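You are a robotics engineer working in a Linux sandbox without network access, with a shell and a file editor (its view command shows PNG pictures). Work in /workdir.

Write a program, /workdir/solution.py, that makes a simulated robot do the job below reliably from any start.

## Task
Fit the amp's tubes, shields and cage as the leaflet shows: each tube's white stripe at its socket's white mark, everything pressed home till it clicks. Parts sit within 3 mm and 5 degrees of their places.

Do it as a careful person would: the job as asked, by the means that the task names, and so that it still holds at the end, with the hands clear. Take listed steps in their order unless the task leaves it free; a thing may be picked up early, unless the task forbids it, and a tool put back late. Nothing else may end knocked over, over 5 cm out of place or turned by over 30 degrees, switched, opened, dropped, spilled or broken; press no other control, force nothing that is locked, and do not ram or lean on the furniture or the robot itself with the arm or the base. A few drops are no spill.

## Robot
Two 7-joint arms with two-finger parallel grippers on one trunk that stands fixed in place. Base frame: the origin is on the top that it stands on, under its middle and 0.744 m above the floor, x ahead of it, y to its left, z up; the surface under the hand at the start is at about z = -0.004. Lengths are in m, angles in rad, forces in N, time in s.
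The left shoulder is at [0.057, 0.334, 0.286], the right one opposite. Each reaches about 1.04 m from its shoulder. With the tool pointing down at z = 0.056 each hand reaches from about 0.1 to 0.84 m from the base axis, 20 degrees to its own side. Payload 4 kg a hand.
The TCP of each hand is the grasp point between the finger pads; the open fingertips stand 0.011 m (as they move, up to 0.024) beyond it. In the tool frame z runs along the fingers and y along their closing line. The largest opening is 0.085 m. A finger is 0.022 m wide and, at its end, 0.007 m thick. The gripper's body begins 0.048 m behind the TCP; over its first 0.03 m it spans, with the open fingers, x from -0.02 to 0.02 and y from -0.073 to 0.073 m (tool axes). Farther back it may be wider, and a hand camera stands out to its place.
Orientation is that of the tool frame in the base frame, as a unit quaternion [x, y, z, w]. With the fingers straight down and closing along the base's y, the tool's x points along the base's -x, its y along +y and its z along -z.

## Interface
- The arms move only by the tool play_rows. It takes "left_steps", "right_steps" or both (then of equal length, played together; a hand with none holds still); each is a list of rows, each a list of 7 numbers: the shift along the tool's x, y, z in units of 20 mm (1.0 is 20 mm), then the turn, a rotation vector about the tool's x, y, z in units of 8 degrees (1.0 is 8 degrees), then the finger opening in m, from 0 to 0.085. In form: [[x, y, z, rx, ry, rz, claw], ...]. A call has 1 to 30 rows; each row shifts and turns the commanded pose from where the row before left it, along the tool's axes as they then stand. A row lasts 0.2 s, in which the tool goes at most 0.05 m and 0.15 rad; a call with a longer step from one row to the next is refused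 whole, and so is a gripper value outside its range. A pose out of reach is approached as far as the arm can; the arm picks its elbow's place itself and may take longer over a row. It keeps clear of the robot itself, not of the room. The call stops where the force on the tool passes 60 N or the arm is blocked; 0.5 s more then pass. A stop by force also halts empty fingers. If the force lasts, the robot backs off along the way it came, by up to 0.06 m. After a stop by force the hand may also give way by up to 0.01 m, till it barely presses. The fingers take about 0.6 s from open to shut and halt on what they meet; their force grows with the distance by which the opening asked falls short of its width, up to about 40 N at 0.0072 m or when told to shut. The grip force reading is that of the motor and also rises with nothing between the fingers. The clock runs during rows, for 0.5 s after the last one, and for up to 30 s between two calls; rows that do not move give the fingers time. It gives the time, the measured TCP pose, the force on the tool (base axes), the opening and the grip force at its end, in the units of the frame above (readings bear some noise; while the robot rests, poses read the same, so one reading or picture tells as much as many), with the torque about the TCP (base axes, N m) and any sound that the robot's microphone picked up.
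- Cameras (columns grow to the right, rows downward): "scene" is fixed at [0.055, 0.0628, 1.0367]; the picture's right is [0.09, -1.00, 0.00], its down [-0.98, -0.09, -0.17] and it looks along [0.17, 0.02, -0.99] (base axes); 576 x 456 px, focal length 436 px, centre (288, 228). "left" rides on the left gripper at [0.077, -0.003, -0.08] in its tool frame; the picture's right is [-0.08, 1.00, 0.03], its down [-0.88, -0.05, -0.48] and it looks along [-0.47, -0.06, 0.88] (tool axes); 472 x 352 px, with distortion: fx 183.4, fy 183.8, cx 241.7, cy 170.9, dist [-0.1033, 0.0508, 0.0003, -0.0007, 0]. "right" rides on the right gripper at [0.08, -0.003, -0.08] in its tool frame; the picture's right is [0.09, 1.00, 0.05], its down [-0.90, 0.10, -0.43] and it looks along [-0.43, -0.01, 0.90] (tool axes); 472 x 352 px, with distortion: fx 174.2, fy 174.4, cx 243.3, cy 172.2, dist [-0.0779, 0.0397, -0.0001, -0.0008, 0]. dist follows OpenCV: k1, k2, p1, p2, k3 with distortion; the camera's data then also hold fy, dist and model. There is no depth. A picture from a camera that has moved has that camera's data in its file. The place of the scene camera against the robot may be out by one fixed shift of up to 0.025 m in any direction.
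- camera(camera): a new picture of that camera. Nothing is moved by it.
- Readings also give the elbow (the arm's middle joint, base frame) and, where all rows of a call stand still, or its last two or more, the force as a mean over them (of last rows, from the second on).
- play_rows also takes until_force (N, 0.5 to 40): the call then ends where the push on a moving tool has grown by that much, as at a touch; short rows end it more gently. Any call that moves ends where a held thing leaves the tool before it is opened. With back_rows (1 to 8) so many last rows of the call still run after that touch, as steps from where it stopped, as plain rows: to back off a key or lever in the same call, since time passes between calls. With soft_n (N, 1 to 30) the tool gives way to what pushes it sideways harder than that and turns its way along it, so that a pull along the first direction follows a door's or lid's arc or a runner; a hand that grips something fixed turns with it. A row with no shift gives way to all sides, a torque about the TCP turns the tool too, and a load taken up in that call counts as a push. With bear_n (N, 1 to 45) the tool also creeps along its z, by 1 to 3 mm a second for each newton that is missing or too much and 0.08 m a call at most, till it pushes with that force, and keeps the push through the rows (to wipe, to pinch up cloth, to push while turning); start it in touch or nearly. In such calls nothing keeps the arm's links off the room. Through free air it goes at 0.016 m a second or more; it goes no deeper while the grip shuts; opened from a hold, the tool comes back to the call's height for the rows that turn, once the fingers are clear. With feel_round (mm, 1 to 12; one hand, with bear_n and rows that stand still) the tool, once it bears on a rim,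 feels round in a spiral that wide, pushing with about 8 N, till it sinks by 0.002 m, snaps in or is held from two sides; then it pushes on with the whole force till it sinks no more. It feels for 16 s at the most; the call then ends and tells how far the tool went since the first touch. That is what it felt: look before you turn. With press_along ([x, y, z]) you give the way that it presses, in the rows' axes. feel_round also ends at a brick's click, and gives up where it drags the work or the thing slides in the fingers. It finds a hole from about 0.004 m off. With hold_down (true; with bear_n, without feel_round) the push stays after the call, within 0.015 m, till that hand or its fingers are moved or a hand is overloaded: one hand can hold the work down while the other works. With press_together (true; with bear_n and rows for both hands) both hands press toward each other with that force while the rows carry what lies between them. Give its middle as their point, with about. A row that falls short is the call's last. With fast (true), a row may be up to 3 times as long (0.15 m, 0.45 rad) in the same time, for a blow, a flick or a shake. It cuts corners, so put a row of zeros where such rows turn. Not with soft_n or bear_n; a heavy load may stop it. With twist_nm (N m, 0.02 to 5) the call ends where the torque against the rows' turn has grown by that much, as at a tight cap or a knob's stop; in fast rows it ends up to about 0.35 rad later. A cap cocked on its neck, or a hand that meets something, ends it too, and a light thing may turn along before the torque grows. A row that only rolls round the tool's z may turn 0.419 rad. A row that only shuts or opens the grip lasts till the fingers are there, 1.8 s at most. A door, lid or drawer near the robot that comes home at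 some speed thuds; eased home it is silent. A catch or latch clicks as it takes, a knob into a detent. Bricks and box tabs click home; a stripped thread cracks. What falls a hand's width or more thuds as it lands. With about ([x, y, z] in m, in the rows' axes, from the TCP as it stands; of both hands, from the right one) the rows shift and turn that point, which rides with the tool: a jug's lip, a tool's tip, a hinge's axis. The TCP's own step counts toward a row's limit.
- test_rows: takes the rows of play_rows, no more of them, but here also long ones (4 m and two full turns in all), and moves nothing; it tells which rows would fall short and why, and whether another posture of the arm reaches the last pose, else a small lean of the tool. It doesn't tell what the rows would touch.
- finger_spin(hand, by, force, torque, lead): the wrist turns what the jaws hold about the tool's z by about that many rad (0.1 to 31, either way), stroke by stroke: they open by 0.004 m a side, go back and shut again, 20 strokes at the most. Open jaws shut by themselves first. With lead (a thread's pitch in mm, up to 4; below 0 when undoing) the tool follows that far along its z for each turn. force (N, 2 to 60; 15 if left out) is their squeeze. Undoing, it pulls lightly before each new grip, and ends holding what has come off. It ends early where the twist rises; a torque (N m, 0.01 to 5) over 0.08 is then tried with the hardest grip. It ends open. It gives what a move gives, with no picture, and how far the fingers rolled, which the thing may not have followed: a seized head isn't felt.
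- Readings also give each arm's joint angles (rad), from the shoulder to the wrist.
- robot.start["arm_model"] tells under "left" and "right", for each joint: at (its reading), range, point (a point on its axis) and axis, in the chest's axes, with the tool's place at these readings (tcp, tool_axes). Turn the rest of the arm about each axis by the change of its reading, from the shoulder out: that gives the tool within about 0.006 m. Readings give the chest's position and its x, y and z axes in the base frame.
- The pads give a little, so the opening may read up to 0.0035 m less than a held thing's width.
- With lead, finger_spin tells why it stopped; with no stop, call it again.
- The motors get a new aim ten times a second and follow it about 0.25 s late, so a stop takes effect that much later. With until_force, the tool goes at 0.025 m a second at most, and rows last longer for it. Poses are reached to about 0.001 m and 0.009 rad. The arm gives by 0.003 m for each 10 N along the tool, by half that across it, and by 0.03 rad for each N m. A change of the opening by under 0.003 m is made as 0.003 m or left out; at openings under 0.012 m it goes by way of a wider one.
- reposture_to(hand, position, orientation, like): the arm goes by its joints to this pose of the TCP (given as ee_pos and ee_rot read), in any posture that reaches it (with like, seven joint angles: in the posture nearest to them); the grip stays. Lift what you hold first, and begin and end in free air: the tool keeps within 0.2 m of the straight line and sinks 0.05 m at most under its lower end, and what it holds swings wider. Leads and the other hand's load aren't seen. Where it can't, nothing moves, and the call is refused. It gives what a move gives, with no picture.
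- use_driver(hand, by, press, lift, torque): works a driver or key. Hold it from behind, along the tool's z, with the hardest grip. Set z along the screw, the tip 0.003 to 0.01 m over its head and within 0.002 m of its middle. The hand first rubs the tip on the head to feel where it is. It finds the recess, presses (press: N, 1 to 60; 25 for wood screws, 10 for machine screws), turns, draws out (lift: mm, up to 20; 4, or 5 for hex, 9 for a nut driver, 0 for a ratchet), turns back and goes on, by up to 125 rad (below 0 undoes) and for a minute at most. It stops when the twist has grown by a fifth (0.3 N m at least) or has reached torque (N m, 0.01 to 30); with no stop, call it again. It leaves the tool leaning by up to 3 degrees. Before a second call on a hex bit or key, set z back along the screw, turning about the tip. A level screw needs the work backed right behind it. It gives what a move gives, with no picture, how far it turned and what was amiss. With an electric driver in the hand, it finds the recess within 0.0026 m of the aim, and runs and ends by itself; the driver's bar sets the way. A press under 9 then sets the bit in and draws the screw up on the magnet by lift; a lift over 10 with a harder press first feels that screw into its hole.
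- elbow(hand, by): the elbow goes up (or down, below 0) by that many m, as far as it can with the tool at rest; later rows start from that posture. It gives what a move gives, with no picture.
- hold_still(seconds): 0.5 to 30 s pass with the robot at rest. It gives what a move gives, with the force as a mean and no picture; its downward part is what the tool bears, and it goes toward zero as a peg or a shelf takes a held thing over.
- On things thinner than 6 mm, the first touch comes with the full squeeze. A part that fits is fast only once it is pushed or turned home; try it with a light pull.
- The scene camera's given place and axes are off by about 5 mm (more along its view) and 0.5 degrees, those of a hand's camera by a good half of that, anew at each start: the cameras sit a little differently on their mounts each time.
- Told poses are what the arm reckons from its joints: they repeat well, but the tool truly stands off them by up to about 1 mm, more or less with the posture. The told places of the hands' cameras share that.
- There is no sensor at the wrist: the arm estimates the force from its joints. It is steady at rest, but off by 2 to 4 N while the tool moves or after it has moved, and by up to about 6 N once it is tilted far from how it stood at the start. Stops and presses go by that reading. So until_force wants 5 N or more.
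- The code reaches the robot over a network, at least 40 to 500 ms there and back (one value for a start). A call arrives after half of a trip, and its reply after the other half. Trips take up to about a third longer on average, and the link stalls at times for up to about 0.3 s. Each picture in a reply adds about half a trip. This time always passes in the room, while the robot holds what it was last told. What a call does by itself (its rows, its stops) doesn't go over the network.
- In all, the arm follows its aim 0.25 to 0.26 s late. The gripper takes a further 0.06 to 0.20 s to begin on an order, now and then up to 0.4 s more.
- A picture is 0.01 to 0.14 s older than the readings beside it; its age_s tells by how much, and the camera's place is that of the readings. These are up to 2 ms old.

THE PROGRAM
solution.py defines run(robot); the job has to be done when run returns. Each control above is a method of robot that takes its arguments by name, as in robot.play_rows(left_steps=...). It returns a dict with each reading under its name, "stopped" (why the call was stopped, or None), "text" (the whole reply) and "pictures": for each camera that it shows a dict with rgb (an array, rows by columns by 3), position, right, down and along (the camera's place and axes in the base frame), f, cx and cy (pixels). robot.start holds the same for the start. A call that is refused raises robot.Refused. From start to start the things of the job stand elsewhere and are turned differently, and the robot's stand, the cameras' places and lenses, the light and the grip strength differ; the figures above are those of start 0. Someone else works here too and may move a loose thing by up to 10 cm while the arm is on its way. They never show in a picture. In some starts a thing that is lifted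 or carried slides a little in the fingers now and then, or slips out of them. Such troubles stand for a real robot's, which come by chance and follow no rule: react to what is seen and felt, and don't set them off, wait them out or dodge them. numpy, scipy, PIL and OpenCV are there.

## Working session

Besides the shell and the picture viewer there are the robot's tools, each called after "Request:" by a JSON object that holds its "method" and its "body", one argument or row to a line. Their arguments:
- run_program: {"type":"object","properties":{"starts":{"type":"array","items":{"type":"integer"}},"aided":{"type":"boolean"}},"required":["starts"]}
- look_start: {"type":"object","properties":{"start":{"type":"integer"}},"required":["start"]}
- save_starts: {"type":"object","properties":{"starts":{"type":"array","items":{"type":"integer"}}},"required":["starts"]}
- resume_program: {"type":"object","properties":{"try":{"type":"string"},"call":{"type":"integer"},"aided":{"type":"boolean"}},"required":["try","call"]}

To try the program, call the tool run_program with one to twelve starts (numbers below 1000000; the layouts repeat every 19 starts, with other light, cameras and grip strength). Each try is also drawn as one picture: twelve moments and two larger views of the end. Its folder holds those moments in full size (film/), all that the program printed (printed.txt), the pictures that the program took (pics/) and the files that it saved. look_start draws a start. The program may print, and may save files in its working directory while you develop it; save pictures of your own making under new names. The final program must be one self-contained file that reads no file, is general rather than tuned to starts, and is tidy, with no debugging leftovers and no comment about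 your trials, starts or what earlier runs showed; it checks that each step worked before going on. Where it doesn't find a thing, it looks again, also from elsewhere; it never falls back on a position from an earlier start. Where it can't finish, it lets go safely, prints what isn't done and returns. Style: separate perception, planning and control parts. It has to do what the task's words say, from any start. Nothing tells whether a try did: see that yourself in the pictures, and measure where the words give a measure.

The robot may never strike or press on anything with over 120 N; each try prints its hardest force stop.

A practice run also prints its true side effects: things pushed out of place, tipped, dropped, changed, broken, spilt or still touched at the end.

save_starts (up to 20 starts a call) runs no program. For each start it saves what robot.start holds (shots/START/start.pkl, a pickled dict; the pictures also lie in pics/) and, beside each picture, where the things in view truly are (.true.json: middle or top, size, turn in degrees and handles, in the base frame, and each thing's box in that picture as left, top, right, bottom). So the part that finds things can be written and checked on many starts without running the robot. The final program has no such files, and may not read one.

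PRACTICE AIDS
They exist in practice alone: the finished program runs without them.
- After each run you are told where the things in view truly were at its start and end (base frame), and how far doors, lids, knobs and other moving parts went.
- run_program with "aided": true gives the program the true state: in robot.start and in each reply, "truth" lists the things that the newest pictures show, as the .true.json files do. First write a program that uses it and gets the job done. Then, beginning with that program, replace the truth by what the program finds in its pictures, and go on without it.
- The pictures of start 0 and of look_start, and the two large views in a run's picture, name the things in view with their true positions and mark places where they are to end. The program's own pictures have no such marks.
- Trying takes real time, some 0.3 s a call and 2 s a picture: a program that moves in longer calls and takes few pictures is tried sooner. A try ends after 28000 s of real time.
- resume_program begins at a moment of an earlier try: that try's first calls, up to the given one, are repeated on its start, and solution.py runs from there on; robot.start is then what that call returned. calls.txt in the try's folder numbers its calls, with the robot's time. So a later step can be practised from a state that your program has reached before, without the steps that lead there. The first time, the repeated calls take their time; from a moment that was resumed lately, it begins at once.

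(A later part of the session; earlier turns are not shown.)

```bash
cd /workdir && cat src/d_amp.py src/e_parts.py src/g_held.py
```

```text
# ======================================================================================
# Perception: the amp, and the cameras' true places
# ======================================================================================

def warmth(tone):
    """Near 0 on grey things, about 1 on orange and red ones."""
    return (tone[..., 0] - tone[..., 2]) / (tone.mean(-1) + 0.1)


def redness(tone):
    return (tone[..., 0] - tone[..., 1]) / (tone.mean(-1) + 0.1)


def spot_amp(views):
    """A first guess at the amp from its row of sockets: orange, orange, black, red."""
    sheet = sheet_at(pose((0.35, 0, SOCKET_TOP - 0.005)), (0.25, 0.45), 0.002)
    best, best_score = None, 0.1
    shares = (SOCKET_Y - SOCKET_Y[0]) / (SOCKET_Y[3] - SOCKET_Y[0])
    for view in views:
        tone, seen = view.plan_view(sheet)
        warm, red = blur(warmth(tone) * seen, 2.5), blur(redness(tone) * seen, 2.5)
        dark = -np.log(blur(tone.mean(-1), 2.5) + 0.05)
        warm_spots = cv2.morphologyEx(warm, cv2.MORPH_TOPHAT, disc(10))
        dark_spots = cv2.morphologyEx(dark, cv2.MORPH_TOPHAT, disc(10))
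        spots = peaks(warm_spots, 5, 0.15)[:60]
        for first in spots:
            for last in spots:
                span = sheet[tuple(first)] - sheet[tuple(last)]
                scale = np.linalg.norm(span) / (SOCKET_Y[0] - SOCKET_Y[3])
                if not 0.82 < scale < 1.2:
                    continue
                row = [tuple(np.rint(first + share * (last - first)).astype(int)) for share in shares]
                between = [tuple(np.rint(first + share * (last - first)).astype(int)) for share in (0.155, 0.5, 0.85)]
                score = min(warm_spots[row[0]], warm_spots[row[1]], dark_spots[row[2]], warm_spots[row[3]],
                            2 * (red[row[3]] - red[row[0]])) - max(0, *(warm[cell] - 0.25 for cell in between))
                if score > best_score:
                    axes = axes_from(EZ, np.cross(span, EZ))
                    origin = sheet[tuple(first)] - scale * axes @ [0, SOCKET_Y[0], SOCKET_TOP]
                    best, best_score = Amp(pose(origin, axes), scale), score
    return best


def sight_socket(view, amp, index, reach):
    """The pixel of an empty socket's middle, found by its ring of pin holes; None if unseen."""
    step, centre = 0.0004, amp.socket(index)
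    frame = pose(centre, amp.frame[:3, :3] * amp.scale)
    if not view.sees(sheet_at(frame, 0.014, 0.014)).all() or unit(view.eye - centre)[2] < 0.55:
        return None
    local = sheet_at(pose(), 0.02, step)
    radius = np.linalg.norm(local, axis=-1)
    holes = PIN_CIRCLE * heading(np.radians(np.arange(22.5, 360, 45)))
    dots = np.exp(-0.5 * (np.linalg.norm(local[:, :, None] - holes, axis=-1).min(-1) / 0.0012) ** 2)
    band = np.abs(radius - PIN_CIRCLE - 0.0003) < 0.003
    dots = np.float32((dots[band].mean() - dots) * band)
    sheet = sheet_at(frame, 0.02 + reach, step)
    tone = sample(view.tone, view.project(sheet))
    blob = cv2.matchTemplate(np.float32(warmth(tone)), np.float32(radius < SOCKET_RADIUS), cv2.TM_CCOEFF_NORMED)
    light = np.log(tone[..., 0] + 0.05)
    light -= blur(light, 6)
    energy = cv2.matchTemplate(light ** 2, np.float32(band), cv2.TM_CCORR)
    match = cv2.matchTemplate(light, dots, cv2.TM_CCORR) / np.sqrt(np.maximum(energy, 1e-6) * (dots ** 2).sum())
    near = np.linalg.norm(np.indices(blob.shape).T - np.unravel_index(blob.argmax(), blob.shape), axis=-1).T < 18
    i, j = np.unravel_index(np.argmax((match * near)[1:-1, 1:-1]), np.subtract(match.shape, 2)) + np.array([1, 1])
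    if blob.max() < 0.5 or match[i, j] < 0.55:
        return None
    offset = np.array([i + summit(*match[i - 1:i + 2, j]), j + summit(*match[i, j - 1:j + 2])]) - len(match) // 2
    return view.project(carry(frame, [*offset * step, 0]))


def calibrate(views, amp, mounts):
    """Fits the amp and corrects the hand cameras' mounts, from views with the hands turned many ways.

    Gives the amp, or None if a camera saw too few sockets.
    """
    for reach in (0.016, 0.005):
        sights = [(k, index, pixel) for k, view in enumerate(views) for index in (0, 1, 3)
                  if (pixel := sight_socket(view, amp, index, reach)) is not None]
        if any(len({k for k, _, _ in sights if views[k].camera == hand}) < 3 for hand in HANDS):
            return None

        def misfit(values):
            trial, errors = amp.nudged(values[:5]), values[17:].reshape(-1, 3)
            mount = dict(zip(HANDS, values[5:17].reshape(2, 6)))
            pixels = [views[k].project(trial.socket(index) + errors[k], mount[views[k].camera]) - pixel
                      for k, index, pixel in sights]
            return np.concatenate([np.ravel(pixels) / 0.25, errors.ravel() / 0.0004,
                                   values[5:17] / np.tile(np.repeat([0.004, 0.006], 3), 2)])

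        start = np.concatenate([np.zeros(5), mounts["left"], mounts["right"], np.zeros(3 * len(views))])
        values = least_squares(misfit, start, loss="soft_l1", f_scale=2, x_scale=0.003, max_nfev=25).x
        amp = amp.nudged(values[:5])
        mounts["left"][:], mounts["right"][:] = values[5:11], values[11:17]
    return amp
# ======================================================================================
# Perception: the parts
# ======================================================================================

def ramp(value, zero, one):
    return np.clip((value - zero) / (one - zero), 0, 1)


def hues(tone, floor=0.02):
    """Red over green and green over blue, as logarithms."""
    logs = np.log(tone + floor)
    return logs[..., 0] - logs[..., 1], logs[..., 1] - logs[..., 2]


def greyness(tone):
    return ramp(np.hypot(*hues(tone, 0.4)), 0.28, 0.14)


def colour_match(kind, tone):
    """From 0 to 1: how well colours suit a tube's base, a shield or the cage."""
    level, (red, yellow) = tone.mean(-1), hues(tone)
    if kind is PREAMP:
        return (ramp(red, 0.15, 0.32) * ramp(red, 0.95, 0.7) * ramp(yellow, 0, 0.15)
                * ramp(level, 2.0, 1.5) * ramp(level, 0.25, 0.45))
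    if kind is RECTIFIER:
        return ramp(red, 0.55, 0.8) * ramp(tone[..., 0], 0.3, 0.5)
    if kind is SHIELD:
        return greyness(tone) * ramp(level, 0.25, 0.45)
    return greyness(tone) * ramp(level, 0.65, 0.35)


def part_outline(part, eye):
    kind, scale = part.kind, part.scale
    if kind is CAGE:
        return box_outline(eye, *part.corners)
    if kind is SHIELD:
        return drum_outline(eye, 0, part.length, part.radius)
    from_above = unit(eye)[2] > 0.5
    return scale * np.vstack([
        drum_outline(eye / scale, 0.002, PINS - 0.002, 0.0037, rims=(False, False))[:2 * (unit(eye)[2] < 0.3)],
        drum_outline(eye / scale, PINS, BASE_TOP, kind.radius, lids=(True, False)),
        drum_outline(eye / scale, BASE_TOP + 0.003, kind.length - 0.012, kind.top_radius,
                     rims=(False, from_above), lids=(False, False))])


def fit_part(part, freedoms, views, solids=(), rounds=(1.0, 0.25)):
    frame, support = fit_outline(partial(part_outline, part), part.frame, freedoms, views, solids, rounds)
    return replace(part, frame=frame, score=support)


def near_side(part, view, radius, angles, heights):
    """Points on a cylinder round the part's axis, at angles from the side that faces the camera."""
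    eye = carry(inverse(part.frame), view.eye)
    places = grid(np.arctan2(eye[1], eye[0]) + np.radians(angles), heights)
    return part.point(radius * heading(places[:, 0]) + places[:, 1:] * EZ)


def likeness(part, views, solids=()):
    """From 0 to 1: how well the colours seen at the part's place suit it."""
    kind, body, dimness, lettering = part.kind, [[0.0]], [[1.0]], []
    is_lying = abs(part.axis[2]) < 0.5
    for view in views:
        if kind is CAGE:
            points = part.point(grid([0], np.linspace(-0.05, 0.05, 7), np.linspace(0.005, 0.1, 7)))
        elif abs(unit(view.eye - part.middle) @ part.axis) > 0.94:
            continue
        elif kind is SHIELD:
            points = near_side(part, view, kind.radius, (-62, 62), np.linspace(0.01, 0.067, 6))
            around = view.colours(near_side(part, view, 0.034, (-90, 90), np.linspace(-0.02, 0.1, 8)), solids)
            if len(around):
                dimness.append(ramp(view.colours(points, solids).mean(-1) / np.median(around), 1.6, 1.15) ** 2)
        else:
            points = near_side(part, view, kind.radius, (-45, -20, 20, 45), (0.0155, 0.027, 0.03))
            inner = near_side(part, view, 0.004, (-50, 0, 50), np.linspace(0.045, kind.length - 0.008, 5))
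            tone = view.colours(inner, solids)
            dimness.append(greyness(tone) * ramp(tone.mean(-1), 1.15, 0.8) ** is_lying)
            label = view.colours(near_side(part, view, kind.radius, range(-50, 51, 10), (0.02, 0.022)), solids)
            plain = view.colours(points, solids)
            if is_lying and len(label) > 8 and len(plain) > 4:
                lettering.append(np.percentile(label[:, 2], 70) / np.median(plain[:, 2]))
        body.append(colour_match(kind, view.colours(points, solids)))
    labelled = ramp(np.median(lettering), 0.9, 1.5) if lettering else 1.0
    return float(np.concatenate(body).mean() * np.concatenate(dimness).mean() * labelled)


def top_evidence(part, views, solids=()):
    """Above zero if a shield's or the cage's top is where its frame has it, below if at its foot.

    A shield's lid has a dark hole in its middle. The cage's plain cross bar lies nearer to its top.
    """
    def lid_contrast(trial, view, eye):
        ring, hole = (trial.point(circle(EZ * SHIELD.length, radius).reshape(-1, 3)) for radius in (0.0115, 0.002))
        if unit(eye - EZ * trial.length)[2] > 0.3 and view.sees(ring, solids).all():
            return np.log(np.percentile(view.colours(ring).mean(-1), 15) / np.median(view.colours(hole))) - 0.1

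    def bar_plainness(trial, view, eye):
        bar = trial.point(grid([np.sign(eye[0]) * CAGE.radius], np.linspace(-0.05, 0.05, 100),
                               CAGE_BAR + np.linspace(-0.0012, 0.0012, 5)))
        if abs(unit(eye - EZ * trial.length / 2)[0]) > 0.45 and view.sees(bar, solids).all():
            along = np.log(view.colours(bar).reshape(100, -1).mean(1))
            return np.log(0.04 / (np.std(along - ndimage.gaussian_filter1d(along, 5)) + 0.005))

    def evidence(trial):
        cue = lid_contrast if part.kind is SHIELD else bar_plainness
        found = [cue(trial, view, carry(inverse(trial.frame), view.eye)) for view in views]
        return np.mean([value for value in found if value is not None] or [0.0])

    DEBUG["ends"] = evidence(part), evidence(part.flipped())  # DEV
    return evidence(part) - evidence(part.flipped())


def resting(kind, amp, place, axes):
    """A part with the given axes that rests on the bench with its anchor over a place."""
    part = Part(kind, amp.scale, pose(axes=axes))
    height = np.abs(axes[2]) @ np.diff(part.corners, axis=0)[0] / 2
    return part.moved(pose(np.append(place[:2], amp.bench + height) - part.point(EZ * kind.anchor)))


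def lying_poses(kind, amp, place):
    sides = (EZ,) if kind is not CAGE else (EZ, None)
    return [resting(kind, amp, place, axes_from(axis, np.cross(axis, EZ) if side is None else side))
            for axis in heading(angles_to(360 if kind.is_tube else 180, 20)) for side in sides]


def standing_poses(kind, amp, place):
    return [resting(kind, amp, place, turn(EZ * angle))
            for angle in angles_to(180 if kind is CAGE else 1, 20)]


def nearest_views(views, point, solids, count):
    seeing = [view for view in views if view.sees(point[None], solids)[0]]
    return sorted(seeing, key=lambda view: np.linalg.norm(view.eye - point) / view.focal[0])[:count]


def best_fit(guesses, views, solids, way):
    """The guess that fits edges and colours best, once each has settled on the bench."""
    def settle(part, share):
        spins = part.kind is CAGE or abs(part.axis[2]) < 0.5
        freedoms = on_bench(part.point(EZ * part.kind.anchor), way, 0.2)
        part = fit_part(part, freedoms[:2 + spins], views, solids, (share,))
        return replace(part, score=part.score * np.sqrt(likeness(part, views, solids)))

    if guesses[0].kind.is_tube and max(likeness(part, views, solids) for part in guesses[::3]) < 0.05:
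        return guesses[0]
    return settle(max((settle(part, 1.0) for part in guesses), key=lambda part: part.score), 0.4)


def refine(part, views, solids):
    """A loose part fitted to close views with all its freedoms, and turned the right way round."""
    guesses, anchor = [part], part.point(EZ * part.kind.anchor)
    if part.kind.is_tube and part.axis[2] < 0.9:
        guesses = [part.moved(expm(pivot(anchor, EZ * angle))) for angle in angles_to(360, 20)]
    part = best_fit(guesses, views, solids, 0.006)
    tilts = [pivot(anchor, 0.05 * part.frame[:3, i]) for i in range(3 if part.kind is CAGE else 2)]
    part = fit_part(part, [slide(0.002 * way) for way in (EX, EY, EZ)] + tilts * int(abs(part.axis[2]) < 0.9), views, solids)
    part.score *= np.sqrt(likeness(part, views, solids))
    return part if part.kind.is_tube or top_evidence(part, views, solids) > 0 else part.flipped()
# ======================================================================================
# Perception: parts in a hand, and the tubes' stripes
# ======================================================================================

def fit_held(part, hand, views, way=0.008):
    """A held part, given and returned in the tool frame. It may have slid and turned between the pads."""
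    pads = EZ * 0.012
    freedoms = [slide(EX * way), slide(EZ * way), pivot(pads, EY * 20 * way), slide(EY * 0.0015), pivot(pads, EX * 0.04)]
    if part.kind is CAGE or abs(part.axis[2]) < 0.9:
        freedoms.append(pivot(pads, EZ * 0.04))
    return fit_part(part, freedoms, [view.seen_from(hand) for view in views], (), (1.0, 0.4, 0.15))


def apparent_depth(part, hand, view):
    """How far out of the hand its own camera shows a part that it holds by its top; a slide changes that."""
    return fit_part(part, [slide(EZ * 0.012), slide(EY * 0.0005)], [view.seen_from(hand)], (), (1.0, 0.3)).middle[2]


def stripe_angle(part, views, solids=()):
    """The angle about the tube's axis from its x to the white stripe; None if it isn't seen.

    A highlight on the base looks like the stripe but moves with the viewpoint, so each spot counts
    with the lesser of what its two best views show.
    """
    angles = angles_to(360, 1)
    places = grid(angles, (0.0145, 0.016, 0.026, 0.0275, 0.029, 0.0305))
    points = part.point((part.kind.radius + 0.0006) * heading(places[:, 0]) + places[:, 1:] * EZ).reshape(360, -1, 3)
    facing, ridges = [], []
    for view in views:
        white = np.median(sample(view.tone, view.project(points)).min(-1), axis=1)
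        white = np.log(ndimage.uniform_filter1d(white, 7, mode="wrap") + 0.1)
        ridges.append(ndimage.uniform_filter1d(white, 9, mode="wrap") - np.maximum(np.roll(white, 17), np.roll(white, -17)))
        toward = unit(carry(inverse(part.frame), view.eye) * [1, 1, 0])
        facing.append(np.where(view.sees(points, solids).all(1), heading(angles) @ toward, 0))
    order = np.argsort(facing, axis=0)[-2:]
    weights, best = (np.take_along_axis(np.array(values), order, 0) for values in (facing, ridges))
    evidence = np.where(weights.min(0) > 0.35, best.min(0), 0)
    peak = int(evidence.argmax())
    DEBUG["stripe"] = evidence[peak], np.roll(evidence, -peak)[20:-20].max()  # DEV
    if evidence[peak] < 0.15:
        return None
    near = np.arange(peak - 12, peak + 13)
    masses = [np.maximum(ridges[k][near % 360] - 0.4 * ridges[k][near % 360].max(), 0) for k in order[:, peak]]
    DEBUG["stripes"] = [np.average(near, weights=mass) for mass in masses], weights[:, peak]  # DEV
    return np.radians(np.average([np.average(near, weights=mass) for mass in masses], weights=weights[:, peak] ** 4))
```

```bash
cd /workdir && cat src/f_bench.py src/m_arm.py; cat dev/harness.py; cat dev/util.py; cat dev/lg.sh; ls runs | tail -20
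```

```text
# ======================================================================================
# Perception: what lies on the bench
# ======================================================================================

FOUND = 0.2


class Map:
    """A plan of part of the bench at one height, each spot taken from the views most above it."""

    STEP = 0.002

    def __init__(self, views, centre, reach, solids):
        self.sheet = sheet_at(pose(centre), reach, self.STEP)
        total, weight = np.zeros(self.sheet.shape, np.float32), np.zeros(self.sheet.shape[:2], np.float32)
        for view in views:
            steep = unit(view.eye - self.sheet)[..., 2]
            near = steep > 0.7
            tone, seen = view.plan_view(self.sheet[near], solids)
            share = seen * steep[near] ** 12 / (view.eye[2] - centre[2]) ** 4
            total[near] += tone * share[:, None]
            weight[near] += share
        self.seen = weight > 0
        self.tone = np.where(self.seen[..., None], total / np.maximum(weight, 1e-9)[..., None], np.float32(1))

    def outside(self, solids, margin):
        free = self.seen.copy()
        for solid in solids:
            free[free] = solid.distance(self.sheet[free]) > margin
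        return free

    @staticmethod
    def vivid(tone):
        logs = np.log(tone + 0.15)
        return logs + 1.5 * (logs - logs.mean(-1, keepdims=True))

    def matches(self, patches, scale, angles, free, count):
        """The places and headings at which the plan correlates best with a sketch made of patches."""
        logs = self.vivid(self.tone) * free[..., None]
        powers = np.dstack([free, logs.mean(-1), (logs ** 2).mean(-1)]).astype(np.float32)
        local = sheet_at(pose(), scale * np.hypot(max(np.abs(patches[0][:2])), patches[0][2]) + 0.002, self.STEP)
        scores = []
        for angle in angles:
            along, across, _ = np.moveaxis(local @ turn(EZ * angle) / scale, -1, 0)
            sketch, window = np.full(local.shape, patches[0][3]), None
            for start, end, half, tone in patches:
                inside = np.minimum(np.minimum(along - start, end - along), half - np.abs(across))
                cover = ramp(inside, -self.STEP, self.STEP)
                window = np.float32(cover / cover.sum()) if window is None else window
                sketch += cover[..., None] * (tone - sketch)
            sketch = self.vivid(sketch)
            sketch -= (sketch.mean(-1) * window).sum()
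            share, mean, square = np.moveaxis(correlate(powers, window), -1, 0)
            mean /= np.maximum(share, 0.1)
            product = sum(correlate(logs[..., i], sketch[..., i] * window) for i in range(3)) / 3
            product -= mean * correlate(powers[..., 0], sketch.mean(-1) * window)
            variance = np.maximum(square - share * mean ** 2, 0) + 0.01
            scores.append(product / np.sqrt(variance * ((sketch ** 2).mean(-1) * window).sum()) * (share > 0.55))
        turned = np.argmax(scores, axis=0)
        cells = peaks(np.max(scores, axis=0), 5, 0.25)[:count]
        DEBUG["ncc"] = np.max(scores, axis=0)[tuple(cells.T)]  # DEV
        return [(self.sheet[tuple(cell)], angles[turned[tuple(cell)]]) for cell in cells]


def sketch_of(kind):
    """How a lying part looks from above: patches (from, to, half width, tone) about its anchor."""
    top, side = kind.length, max(kind.radius, kind.half_width)
    if kind.is_tube:
        base = np.array(kind.base_tone)
        patches = [(-0.005, top + 0.008, side + 0.007, 0.8), (0, PINS, 0.003, base), (PINS, BASE_TOP, side, base),
                   (*LABEL, side - 0.003, base + 0.1), (PINS, BASE_TOP, 0.005, base + 0.55),
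                   (BASE_TOP, top, kind.top_radius, 0.58), (BASE_TOP, 0.041, 0.005, 0.85)]
    elif kind is SHIELD:
        patches = [(-0.012, top + 0.012, side + 0.008, 0.85), (0, top, side, 1.0), (0, top, 0.009, 2.0)]
    else:
        patches = [(-0.03, top + 0.03, side + 0.03, 0.85), (-0.005, top + 0.005, side + 0.005, 0.4)]
    return [(start - kind.anchor, end - kind.anchor, half, tone) for start, end, half, tone in patches]


SHIELD_TOP_SKETCH = [(-0.026, 0.026, 0.026, 0.9), (-0.015, 0.015, 0.015, 1.6), (-0.006, 0.006, 0.006, 0.4)]
HOLDER_SKETCH = [(-0.135, 0.135, 0.045, 0.85), (-0.12, 0.12, 0.03, 0.4), (-0.119, 0.119, 0.0245, (1.35, 1.0, 0.7))]
HOLDER_SKETCH += [(x - 0.009, x + 0.009, 0.009, 0.4) for x, _, _ in HOLDER_HOLES]


def find_clutter(plan, bench_height, known):
    """Boxes round whatever stands out from the bench top and is none of the known solids."""
    free = plan.outside(known, 0.003)
    logs = np.log(plan.tone + 0.15)
    filled = np.where(free[..., None], logs, blur(logs * free[..., None], 12) / (blur(free, 12)[..., None] + 1e-6))
    ground = cv2.medianBlur(np.uint8(np.clip(filled * 80 + 140, 0, 255)), 45) / 80 - 1.75
    odd = filled - ground
    level = odd.mean(-1)
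    glint = cv2.dilate(np.uint8((blur(level, 1) - blur(level, 3) > 0.17) & plan.outside(known, 0.008)), disc(5))
    mask = np.uint8(((np.ptp(odd, axis=-1) > 0.2) | (level > 0.3) | (glint > 0)) & free)
    mask = ndimage.binary_fill_holes(cv2.morphologyEx(mask, cv2.MORPH_CLOSE, disc(2))) & free
    labels, count = ndimage.label(cv2.morphologyEx(np.uint8(mask), cv2.MORPH_OPEN, disc(3)))
    solids = []
    for label in range(1, count + 1):
        centre, size, angle = cv2.minAreaRect(np.float32(plan.sheet[labels == label][:, :2]))
        is_small = max(size) < 0.036
        half = np.full(2, 0.013) if is_small else np.array(size) / 2 + 0.001
        solids.append(block(pose((*centre, bench_height)) @ spin(np.radians(angle)),
                            (*-half, 0), (*half, 0.017 if is_small else 0.032), is_small))
    return solids


def find_leaflet(views, amp):
    """The leaflet that leans behind the amp, as a solid."""
    def outline(_):
        corners = PAGE_WIDTH / 2 * np.outer([1, -1, -1, 1, 1], EY) + PAGE_HEIGHT * np.outer([0, 0, 1, 1, 0], EZ)
        return np.vstack([straight(a, b, 0.025) for a, b in zip(corners, corners[1:])])

    def fit(frame, rounds):
        foot = frame[:3, 3]
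        grow = 0.06 * (pose(-foot) - np.diag([0, 0, 0, 1]))
        return fit_outline(outline, frame, on_bench(foot, 0.022, 0.09) + [grow, slide(EZ * 0.008)],
                           views, amp.solids()[:2], rounds)

    views = nearest_views(views, amp.point([0.2, 0, 0.12]), (), 6)
    guesses = [amp.frame @ pose((0.12 * amp.scale + x, y, 0)) @ spin(angle) @ pose(axes=turn(EY * PAGE_LEAN))
               for x, y, angle in grid((0.025, 0.065), np.arange(-0.16, 0.17, 0.04), (-0.16, 0, 0.16))]
    fits = sorted((fit(guess, (1.0,)) for guess in guesses), key=lambda f: -f[1])
    frame, support = max((fit(frame, (0.6, 0.3, 0.1)) for frame, _ in fits[:4]), key=lambda f: f[1])
    size = np.linalg.norm(frame[:3, 0])
    DEBUG["leaflet"] = support  # DEV
    if support < 0.3:
        return None
    return block(pose(frame[:3, 3], frame[:3, :3] / size), (-0.002, -size * PAGE_WIDTH / 2 - 0.002, 0),
                 (0.16, size * PAGE_WIDTH / 2 + 0.002, size * PAGE_HEIGHT + 0.005))


def find_holder(plan, views, amp, solids):
    """The pose of the wooden tube holder, or None."""
    fits = [fit_holder(pose((*place[:2], amp.bench)) @ spin(angle), nearest_views(views, place, solids, 6), amp, solids, 0.02)
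            for place, angle in plan.matches(HOLDER_SKETCH, amp.scale, angles_to(180, 6), plan.seen, 6)]
    frame, support = max(fits, key=lambda fit: fit[1], default=(None, 0))
    DEBUG["holder"] = DEBUG["ncc"][0], support  # DEV
    return frame if support > 0.3 else None


def fit_holder(frame, views, amp, solids, way):
    return fit_outline(lambda eye: box_outline(eye, *amp.scale * HOLDER), frame,
                       on_bench(frame[:3, 3], way, 5 * way), views, solids, (1.0, 0.4, 0.15))


@dataclass
class Bench:
    """All that is known to stand and lie about."""
    amp: Amp
    leaflet: Solid
    holder: np.ndarray = None
    loose: list = field(default_factory=list)
    seated: list = field(default_factory=list)
    clutter: list = field(default_factory=list)

    def screens(self, without=None):
        """The solids that hide things from the cameras."""
        parts = [part.solid() for part in self.loose + self.seated if part is not without]
        return self.amp.solids()[:2] + [self.leaflet] + trunk_solids() + self.holder_solids()[:1] + parts

    def holder_solids(self):
        return [] if self.holder is None else [block(self.holder, *self.amp.scale * box) for box in (HOLDER, HOLDER_PAD)]

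    def solids(self, without=None):
        parts = [part.solid() for part in self.loose + self.seated if part is not without]
        return self.amp.solids() + [self.leaflet] + trunk_solids() + self.holder_solids() + parts + self.clutter

    def in_holder(self, part):
        return self.holder is not None and part.axis[2] > 0.9 and self.holder_solids()[0].distance(part.frame[:3, 3]) < 0

    def with_holder_moved(self, matrix):
        return replace(self, holder=matrix @ self.holder,
                       loose=[part.moved(matrix) if self.in_holder(part) else part for part in self.loose])

    def has_room(self, part, slack):
        """Whether the part's axis keeps off the known solids."""
        axis = carry(part.frame, np.outer(np.linspace(0.25, 0.75, 4), EZ * part.length))
        return min(solid.distance(axis).min() for solid in self.screens()) > part.radius - slack

    def guesses(self, kind, plan, high_plan):
        """Groups of poses worth trying wherever the plans hint at a part, and how far off they may be."""
        amp, free = self.amp, plan.outside(self.screens() + self.holder_solids(), 0.002)
        angles = angles_to(360 if kind.is_tube else 180, 15)
        for place, angle in plan.matches(sketch_of(kind), amp.scale, angles, free, 3 if kind is CAGE else 12):
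            poses = lying_poses(kind, amp, place)
            if kind is CAGE:
                yield poses + standing_poses(kind, amp, place), 0.022
            elif kind is SHIELD:
                yield [part for part in poses if abs(part.axis @ heading(angle)) > 0.9], 0.009
            else:
                yield [part for part in poses if self.has_room(part, 0.009)], 0.004
        if kind is SHIELD:
            for place, _ in high_plan.matches(SHIELD_TOP_SKETCH, amp.scale, [0.0], high_plan.seen, 10):
                yield standing_poses(kind, amp, place), 0.006

    def fits(self, groups, views):
        screens = self.screens()
        for poses, way in groups:
            seeing = poses and nearest_views(views, poses[0].point(EZ * poses[0].kind.anchor), screens, 5)
            if len(seeing) > 1:
                yield best_fit(poses, seeing, screens, way)

    def admit(self, fits, wanted):
        for part in sorted(fits, key=lambda part: -part.score):
            DEBUG["found"].append(part)  # DEV
            if part.score > FOUND and part.kind in wanted and (part.kind.is_tube and part.axis[2] > 0.9 or self.has_room(part, 0.008)) \
                    and all(known.solid().distance(part.middle) > 0.005 for known in self.loose):
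                wanted.remove(part.kind)
                self.loose.append(part)

    def plan(self, views, height):
        return Map(views, (0.33, 0, self.amp.bench + height * self.amp.scale), (0.39, 0.54), self.screens())

    def locate_holder(self, views):
        self.holder = None
        self.holder = find_holder(self.plan(views, 0.02), views, self.amp, self.screens())

    def survey(self, views, wanted):
        """Finds the wanted parts and whatever else lies about."""
        wanted, self.loose, self.clutter = list(wanted), [], []
        DEBUG["found"] = []  # DEV
        if self.holder is not None:
            self.admit(self.fits([([Part(kind, self.amp.scale, self.holder @ pose(self.amp.scale * np.array(hole)))], 0.004)
                                  for hole in HOLDER_HOLES for kind in set(wanted) if kind.is_tube], views), wanted)
        plan, high_plan = self.plan(views, 0.016), self.plan(views, SHIELD.length)
        for kind in (CAGE, RECTIFIER, PREAMP, POWER, SHIELD):
            if kind in wanted:
                self.admit(self.fits(self.guesses(kind, plan, high_plan), views), wanted)
        DEBUG["plan"] = plan  # DEV
        self.clutter = find_clutter(self.plan(views, 0.015), self.amp.bench, self.solids())

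    def refit_near(self, part, views):
        """Fits the holder and the loose parts next to a part anew, from its close views."""
        if self.holder is not None and self.holder_solids()[0].distance(part.middle) < 0.07:
            screens = self.amp.solids() + [loose.solid() for loose in self.loose]
            frame, support = fit_holder(self.holder, views, self.amp, screens, 0.006)
            self.holder = frame if support > 0.3 else self.holder
        for near in self.loose:
            if near is not part and near.solid().distance(part.middle) < 0.07:
                found = best_fit([near], views, self.screens(near), 0.005)
                near.frame = found.frame if found.score > FOUND else near.frame
# ======================================================================================
# Planning: the arms
# ======================================================================================

def split_zyz(matrices):
    """Both ways to write each rotation as turns about z, y and z."""
    m = matrices
    first = np.stack([np.arctan2(m[:, 1, 2], m[:, 0, 2]), np.arccos(np.clip(m[:, 2, 2], -1, 1)),
                      np.arctan2(m[:, 2, 1], -m[:, 2, 0])], -1)
    return first, wrap(first * [1, -1, 1] + [np.pi, 0, np.pi])


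class Arm:
    """Kinematics of one arm in the base frame. Postures are rows of seven joint angles."""

    def __init__(self, model, chest):
        self.at = np.array(model["at"])
        self.low, self.high = np.array(model["range"]).T
        self.points = carry(chest, model["point"])
        self.axes = unit(np.array(model["axis"]) @ chest[:3, :3].T)
        tool_axes = Rotation.from_matrix(np.array(model["tool_axes"]).T).as_matrix()
        self.tool = chest @ pose(model["tcp"], tool_axes)
        self.skew = np.array([np.cross(np.eye(3), axis) for axis in self.axes])
        points, axes, tool = (x[0] for x in self.forward(np.zeros(7)))
        self.signs = np.sign(axes[np.arange(7), [2, 1, 2, 1, 2, 1, 2]])
        self.shoulder = np.append(points[0, :2], points[1, 2])
        self.upper, self.fore = points[3, 2] - points[1, 2], points[5, 2] - points[3, 2]
        self.hand = tool[2, 3] - points[5, 2]
        self.upright = tool[:3, :3]

    def forward(self, postures):
        """Joint points, joint axes and tool poses."""
        change = np.atleast_2d(postures) - self.at
        count = len(change)
        sines, versines = np.sin(change)[..., None, None], 1 - np.cos(change)[..., None, None]
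        rotation, shift = np.tile(np.eye(3), (count, 1, 1)), np.zeros((count, 3))
        points, axes = np.empty((2, count, 7, 3))
        for i, skew in enumerate(self.skew):
            points[:, i] = rotation @ self.points[i] + shift
            axes[:, i] = rotation @ self.axes[i]
            rotation = rotation @ (np.eye(3) + sines[:, i] * skew + versines[:, i] * (skew @ skew))
            shift = points[:, i] - rotation @ self.points[i]
        tools = np.tile(np.eye(4), (count, 1, 1))
        tools[:, :3, :3] = rotation @ self.tool[:3, :3]
        tools[:, :3, 3] = rotation @ self.tool[:3, 3] + shift
        return points, axes, tools

    def slack(self, postures):
        """Distance to the nearest joint limit."""
        return np.minimum(postures - self.low, self.high - postures).min(-1)

    def settle(self, postures, targets, rounds=4):
        """Least change of the postures that puts the tool at the targets, and whether it does."""
        postures = np.array(np.atleast_2d(postures), float)
        for _ in range(rounds):
            points, axes, tools = self.forward(postures)
            error = np.hstack([targets[..., :3, 3] - tools[:, :3, 3],
                               0.3 * rotvec(targets[..., :3, :3] @ tools[:, :3, :3].transpose(0, 2, 1))])
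            jacobian = np.concatenate([np.cross(axes, tools[:, None, :3, 3] - points), 0.3 * axes], -1)
            normal = jacobian.transpose(0, 2, 1) @ jacobian + 1e-5 * np.eye(6)
            postures += np.clip((jacobian @ np.linalg.solve(normal, error[..., None]))[..., 0], -0.4, 0.4)
        return postures, np.linalg.norm(error, axis=1) < 0.002

    def bend(self, target):
        """The elbow's angle for a tool pose."""
        span = np.linalg.norm(target[:3, 3] - self.hand * target[:3, 2] - self.shoulder)
        return np.arccos(np.clip((span ** 2 - self.upper ** 2 - self.fore ** 2) / (2 * self.upper * self.fore), -1, 1))

    def has_room_for(self, target):
        return 0.45 < self.bend(target) < self.high[3] - 0.05

    def postures(self, target, slack=0.08):
        """Postures that reach a tool pose, with the elbow at places all round its circle."""
        line = target[:3, 3] - self.hand * target[:3, 2] - self.shoulder
        span, bend = np.linalg.norm(line), self.bend(target)
        if not self.has_room_for(target):
            return np.empty((0, 7))
        along = (self.upper ** 2 - self.fore ** 2 + span ** 2) / (2 * span)
        outward = heading(np.radians(np.arange(-126, 127, 14))) @ axes_from(line, EZ).T
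        upper = unit(along * unit(line) + np.sqrt(self.upper ** 2 - along ** 2) * outward)
        hinge = unit(np.cross(upper, line))
        shoulder = np.stack([np.cross(hinge, upper), hinge, upper], -1)
        wrist = (shoulder @ turn(EY * bend)).transpose(0, 2, 1) @ target[:3, :3] @ self.upright.T
        elbow = np.full((len(upper), 1), bend)
        found = np.vstack([np.hstack([a, elbow, b]) for a in split_zyz(shoulder) for b in split_zyz(wrist)])
        found *= self.signs
        found = found[self.slack(found) > slack - 0.05]
        if not len(found):
            return found
        found, reached = self.settle(found, target, 3)
        return found[reached & (self.slack(found) > slack)]
import os; os.environ["OMP_NUM_THREADS"]=os.environ["OPENBLAS_NUM_THREADS"]="1"
import sys, pickle, time, copy, importlib.util, shutil, glob
shutil.copy('/workdir/dev/sol.py','sol_copy.py')
spec=importlib.util.spec_from_file_location('sol','sol_copy.py'); sol=importlib.util.module_from_spec(spec); sys.modules['sol']=sol; spec.loader.exec_module(sol)
import numpy as np, cv2
cv2.setNumThreads(1)
np.set_printoptions(precision=4,suppress=True,linewidth=250)
sol.View.__getstate__=lambda s:{k:v for k,v in s.__dict__.items() if k not in('tone','robot_range')}
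sol.Kind.__reduce__=lambda k:{'preamp tube':'PREAMP','power tube':'POWER','rectifier':'RECTIFIER','shield':'SHIELD','cage':'CAGE'}[k.name]
RESUME=None
class Spy:
    def __init__(s,r): s.r=r; s.n=0; s.start=r.start; s.Refused=r.Refused; s.t=0; s.truth=None
    def __getattr__(s,name):
        f=getattr(s.r,name)
        def call(**k):
            out=f(**k); s.n+=1; s.t=out.get('t',s.t)
            if out.get('truth'): s.truth=out['truth']
            if out.get('heard') or (out.get('stopped') and 'until_force' not in k): sol.note('event',call=name,heard=out.get('heard'),stopped=out.get('stopped'),L=out.get('left_ee_pos'),R=out.get('right_ee_pos'))
            return out
        return call
def run(robot):
    spy=Spy(robot); log=open('log.txt','w'); count=[0]; t0=time.time(); os.makedirs('n',exist_ok=True)
    def short(v):
        if isinstance(v,float): return f'{v:.4g}'
        if isinstance(v,(list,tuple)): return '('+' '.join(map(short,v))+')'
        return str(v)
    def note(tag,**k):
        count[0]+=1
        big=('views','bench','part','found','screens','amp','leaflet','grasp','wanted','seat_part','mounts')
        s=' '.join(f'{a}={short(b)}' for a,b in k.items() if not isinstance(b,(sol.Part,sol.Bench)) and (a not in big or a=='found'))
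        if spy.truth and 'views' in k and 'part' in k:
            key=k['part'].kind.name.split()[0]; k['truth']=spy.truth
            s+=' TRUTH '+str([(t['centre'],t['yaw'],t['tilt']) for t in spy.truth if key in t['name'] or (tag=='verify' and 'chassis' in t['name'])])
        log.write(f"{count[0]} c{spy.n} t{spy.t:.0f} cpu{time.process_time():.0f} r{time.time()-t0:.0f} {tag} {k['part'].kind.name if 'part' in k else ''} {s}\n"); log.flush()
        if 'views' in k or 'bench' in k: pickle.dump(k,open(f'n/{count[0]:03d}_{tag}.pkl','wb'))
    def checkpoint(job):
        job.body.robot=None; job.body.readings.pop('pictures',None); pickle.dump(job,open(f'n/ck_{spy.n}.pkl','wb')); job.body.robot=spy; note('checkpoint')
    sol.note,sol.checkpoint=note,checkpoint
    if RESUME:
        job=pickle.load(open(RESUME,'rb')); job.body.robot=spy; spy.n=int(RESUME.split('_')[-1][:-4])
    else: job=sol.Job(spy)
    job.work()
import os; os.environ["OMP_NUM_THREADS"]=os.environ["OPENBLAS_NUM_THREADS"]="1"
import sys, json, glob, pickle, os
for f in sorted(glob.glob('/workdir/src/*.py')):
    exec(compile(open(f).read(),f,'exec'),globals())
np.set_printoptions(precision=4,suppress=True,linewidth=170)
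def load(p):
    d=json.load(open(p[:-4]+'.json')); d['rgb']=cv2.imread(p)[:,:,::-1]
    return View(d,p.split('_')[-1][:-4])
def tri(obs):
    A=np.zeros((3,3));b=np.zeros(3)
    for v,px in obs:
        r=v.rays([px])[0]; M=np.eye(3)-np.outer(r,r); A+=M; b+=M@v.eye
    return np.linalg.solve(A,b)
def save(n,im): cv2.imwrite(f'/workdir/v/{n}.png',np.clip(im,0,255).astype(np.uint8)[...,::-1] if im.ndim==3 else np.clip(im,0,255).astype(np.uint8))
def tile(ims,cols):
    ims=[np.dstack([i]*3) if i.ndim==2 else i for i in ims]
    h=max(i.shape[0] for i in ims); w=max(i.shape[1] for i in ims)
    ims=[np.pad(i,((0,h-i.shape[0]),(0,w-i.shape[1]),(0,0))) for i in ims]
    while len(ims)%cols: ims.append(np.zeros_like(ims[0]))
    return np.vstack([np.hstack(ims[i:i+cols]) for i in range(0,len(ims),cols)])
DATA=sorted(glob.glob('/workdir/runs/009_*/views.pkl')+glob.glob('/workdir/runs/01[01]_*/views.pkl'),key=lambda p:int(p.split('start')[1].split('/')[0]))
def mkview(d):
    v=View.__new__(View); v.__dict__.update({k:x for k,x in d.items() if k in('camera','tools','blockers','rgb','told','mount','focal','centre','dist')}); v.drift=0; return v
def num(p): return int(p.split('start')[1].split('/')[0])
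def data(p):
    if isinstance(p,int): p=[q for q in DATA if num(q)==p][0]
    T,out=pickle.load(open(p,'rb'))
    return T,[(t,mkview(d)) for t,d in out]
def label(im,t): im=np.ascontiguousarray(np.clip(im,0,255).astype(np.uint8)); cv2.putText(im,str(t),(2,12),0,.42,(255,255,0),1); return im
def cdata(n):
    T,vs=data(n); f,s,m=pickle.load(open('/workdir/dev/cal.pkl','rb'))[n]
    for t,v in vs: v.mount=m[v.camera]
    return T,vs,Amp(f,s)
NUMS=[num(p) for p in DATA]
KN={'preamp tube':PREAMP,'power tube':POWER,'rectifier tube':RECTIFIER,'tube shield':SHIELD,'tube cage':CAGE}
def draw(v,pts,centre,r,size=300,col=(0,255,0)):
    px=v.project(np.asarray(centre,float)); k=size/2/r
    M=np.array([[k,0,size/2-px[0]*k],[0,k,size/2-px[1]*k]])
    im=cv2.warpAffine(np.clip(v.tone*110,0,255).astype(np.uint8),M,(size,size),flags=cv2.INTER_CUBIC)
    for q in v.project(np.reshape(pts,(-1,3))):
        x,y=np.rint(M@[*q,1]).astype(int)
        if 0<=x<size and 0<=y<size: im[y,x]=col
    return im
def drawpart(v,p,size=300,zoom=.75):
    return draw(v,carry(p.frame,part_outline(p,carry(inverse(p.frame),v.eye))),p.middle,v.focal[0]*p.length*zoom*(1.3 if p.kind is CAGE else 1)/np.linalg.norm(v.eye-p.middle),size)
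WANT=[PREAMP,PREAMP,POWER,RECTIFIER,SHIELD,SHIELD,CAGE]
def true_leaflet(T):
    t=T['leaflet'][0]; k=t['size'][0]/.412; L=pose([*t['centre'][:2],t['foot_top_z'][0]])@spin(np.radians(t['yaw']+90))
    return block(L@pose([-.095*k,0,0],turn(EY*.524)),(-.002,-.208*k,0),(.16,.208*k,.305*k))
def drawplan(plan,parts,solids=(),k=1):
    im=cv2.resize(np.clip(plan.tone*110,0,255).astype(np.uint8)[::-1,::-1],None,fx=k,fy=k,interpolation=cv2.INTER_CUBIC)
    px=lambda p:tuple(np.rint((((plan.sheet[-1,-1]-p)/plan.STEP)[[1,0]]+.5)*k-.5).astype(int).tolist())
    for p in parts:
        cv2.line(im,px(p.frame[:3,3]),px(p.frame[:3,3]+p.axis*p.length),(0,255,0)); cv2.circle(im,px(p.frame[:3,3]),2,(0,255,0))
        cv2.putText(im,f'{p.kind.name[:3]}{p.score*100:.0f}',px(p.middle),0,.35,(255,255,0))
    for s in solids:
        c=carry(s.frame,heading(np.arange(0,6.3,.3))*s.half[0]) if s.is_round else carry(s.frame,np.array([(1,1,0),(1,-1,0),(-1,-1,0),(-1,1,0)])*s.half)
        cv2.polylines(im,[np.array([px(q) for q in c])],True,(0,255,255))
    return im
import types
_m=types.ModuleType('sol'); _m.__dict__.update(globals()); sys.modules['sol']=_m
def N(run,i):
    return pickle.load(open(glob.glob(f'/workdir/runs/{run}/n/{i:03d}_*.pkl')[0],'rb'))
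def notes(pat,tag):
    for p in sorted(glob.glob(f'/workdir/runs/{pat}/n/*_{tag}.pkl')):
        yield p.split('/')[3]+'/'+p.split('/')[-1][:3],pickle.load(open(p,'rb'))
class _R:
    def __init__(s,n): s.start=pickle.load(open(f'/workdir/shots/{n}/start.pkl','rb'))
def mkjob(n):
    j=Job(_R(n)); j.bench=pickle.load(open(f'/workdir/dev/bench_{n}.pkl','rb')); return j
def schem(b,extra=(),k=560,lines=()):
    im=np.full((int(.72*k),int(.95*k),3),40,np.uint8)
    px=lambda p:(int((.5-p[1])*k),int((.7-p[0])*k))
    def poly(s,col):
        c=carry(s.frame,grid((-1,1),(-1,1),(-1,1))*s.half) if not(s.is_round and s.frame[2,2]>.9) else carry(s.frame,heading(np.arange(0,6.3,.3))*s.half[0])
        cv2.polylines(im,[cv2.convexHull(np.array([px(q) for q in c]))],True,col)
    for s in b.amp.solids()+[b.leaflet]+trunk_solids()[:3]+b.holder_solids()[:1]+b.clutter: poly(s,(150,150,150))
    for p,col in [(p,{PREAMP:(255,160,0),POWER:(0,200,255),RECTIFIER:(255,50,50)}.get(p.kind,(255,255,255))) for p in b.loose]+[(p,(0,255,0)) for p in extra]:
        poly(p.solid(),col); cv2.circle(im,px(p.frame[:3,3]),3,col,-1)
    for a,c in lines: cv2.arrowedLine(im,px(a),px(c),(255,0,255))
    return im
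#!/bin/bash
# lg.sh run [grep pattern] [width]
grep -E "${2:-.}" /workdir/runs/$1/log.txt | sed -E 's/stopped=stopped in row ([0-9]*)[^=]*got/stop\1/; s/ cpu[0-9]+ r[0-9]+//; s/stopped=None //; s/sounds=\(\) ?//; s/ +/ /g' | cut -c1-${3:-200}
010_start9
011_start14
011_start15
011_start16
011_start17
011_start18
011_start20
011_start22
011_start28
012_start0
013_start0
014_start0
015_start0
016_start0
016_start7
017_start0
017_start7
017_start8
018_start0
019_start0
```

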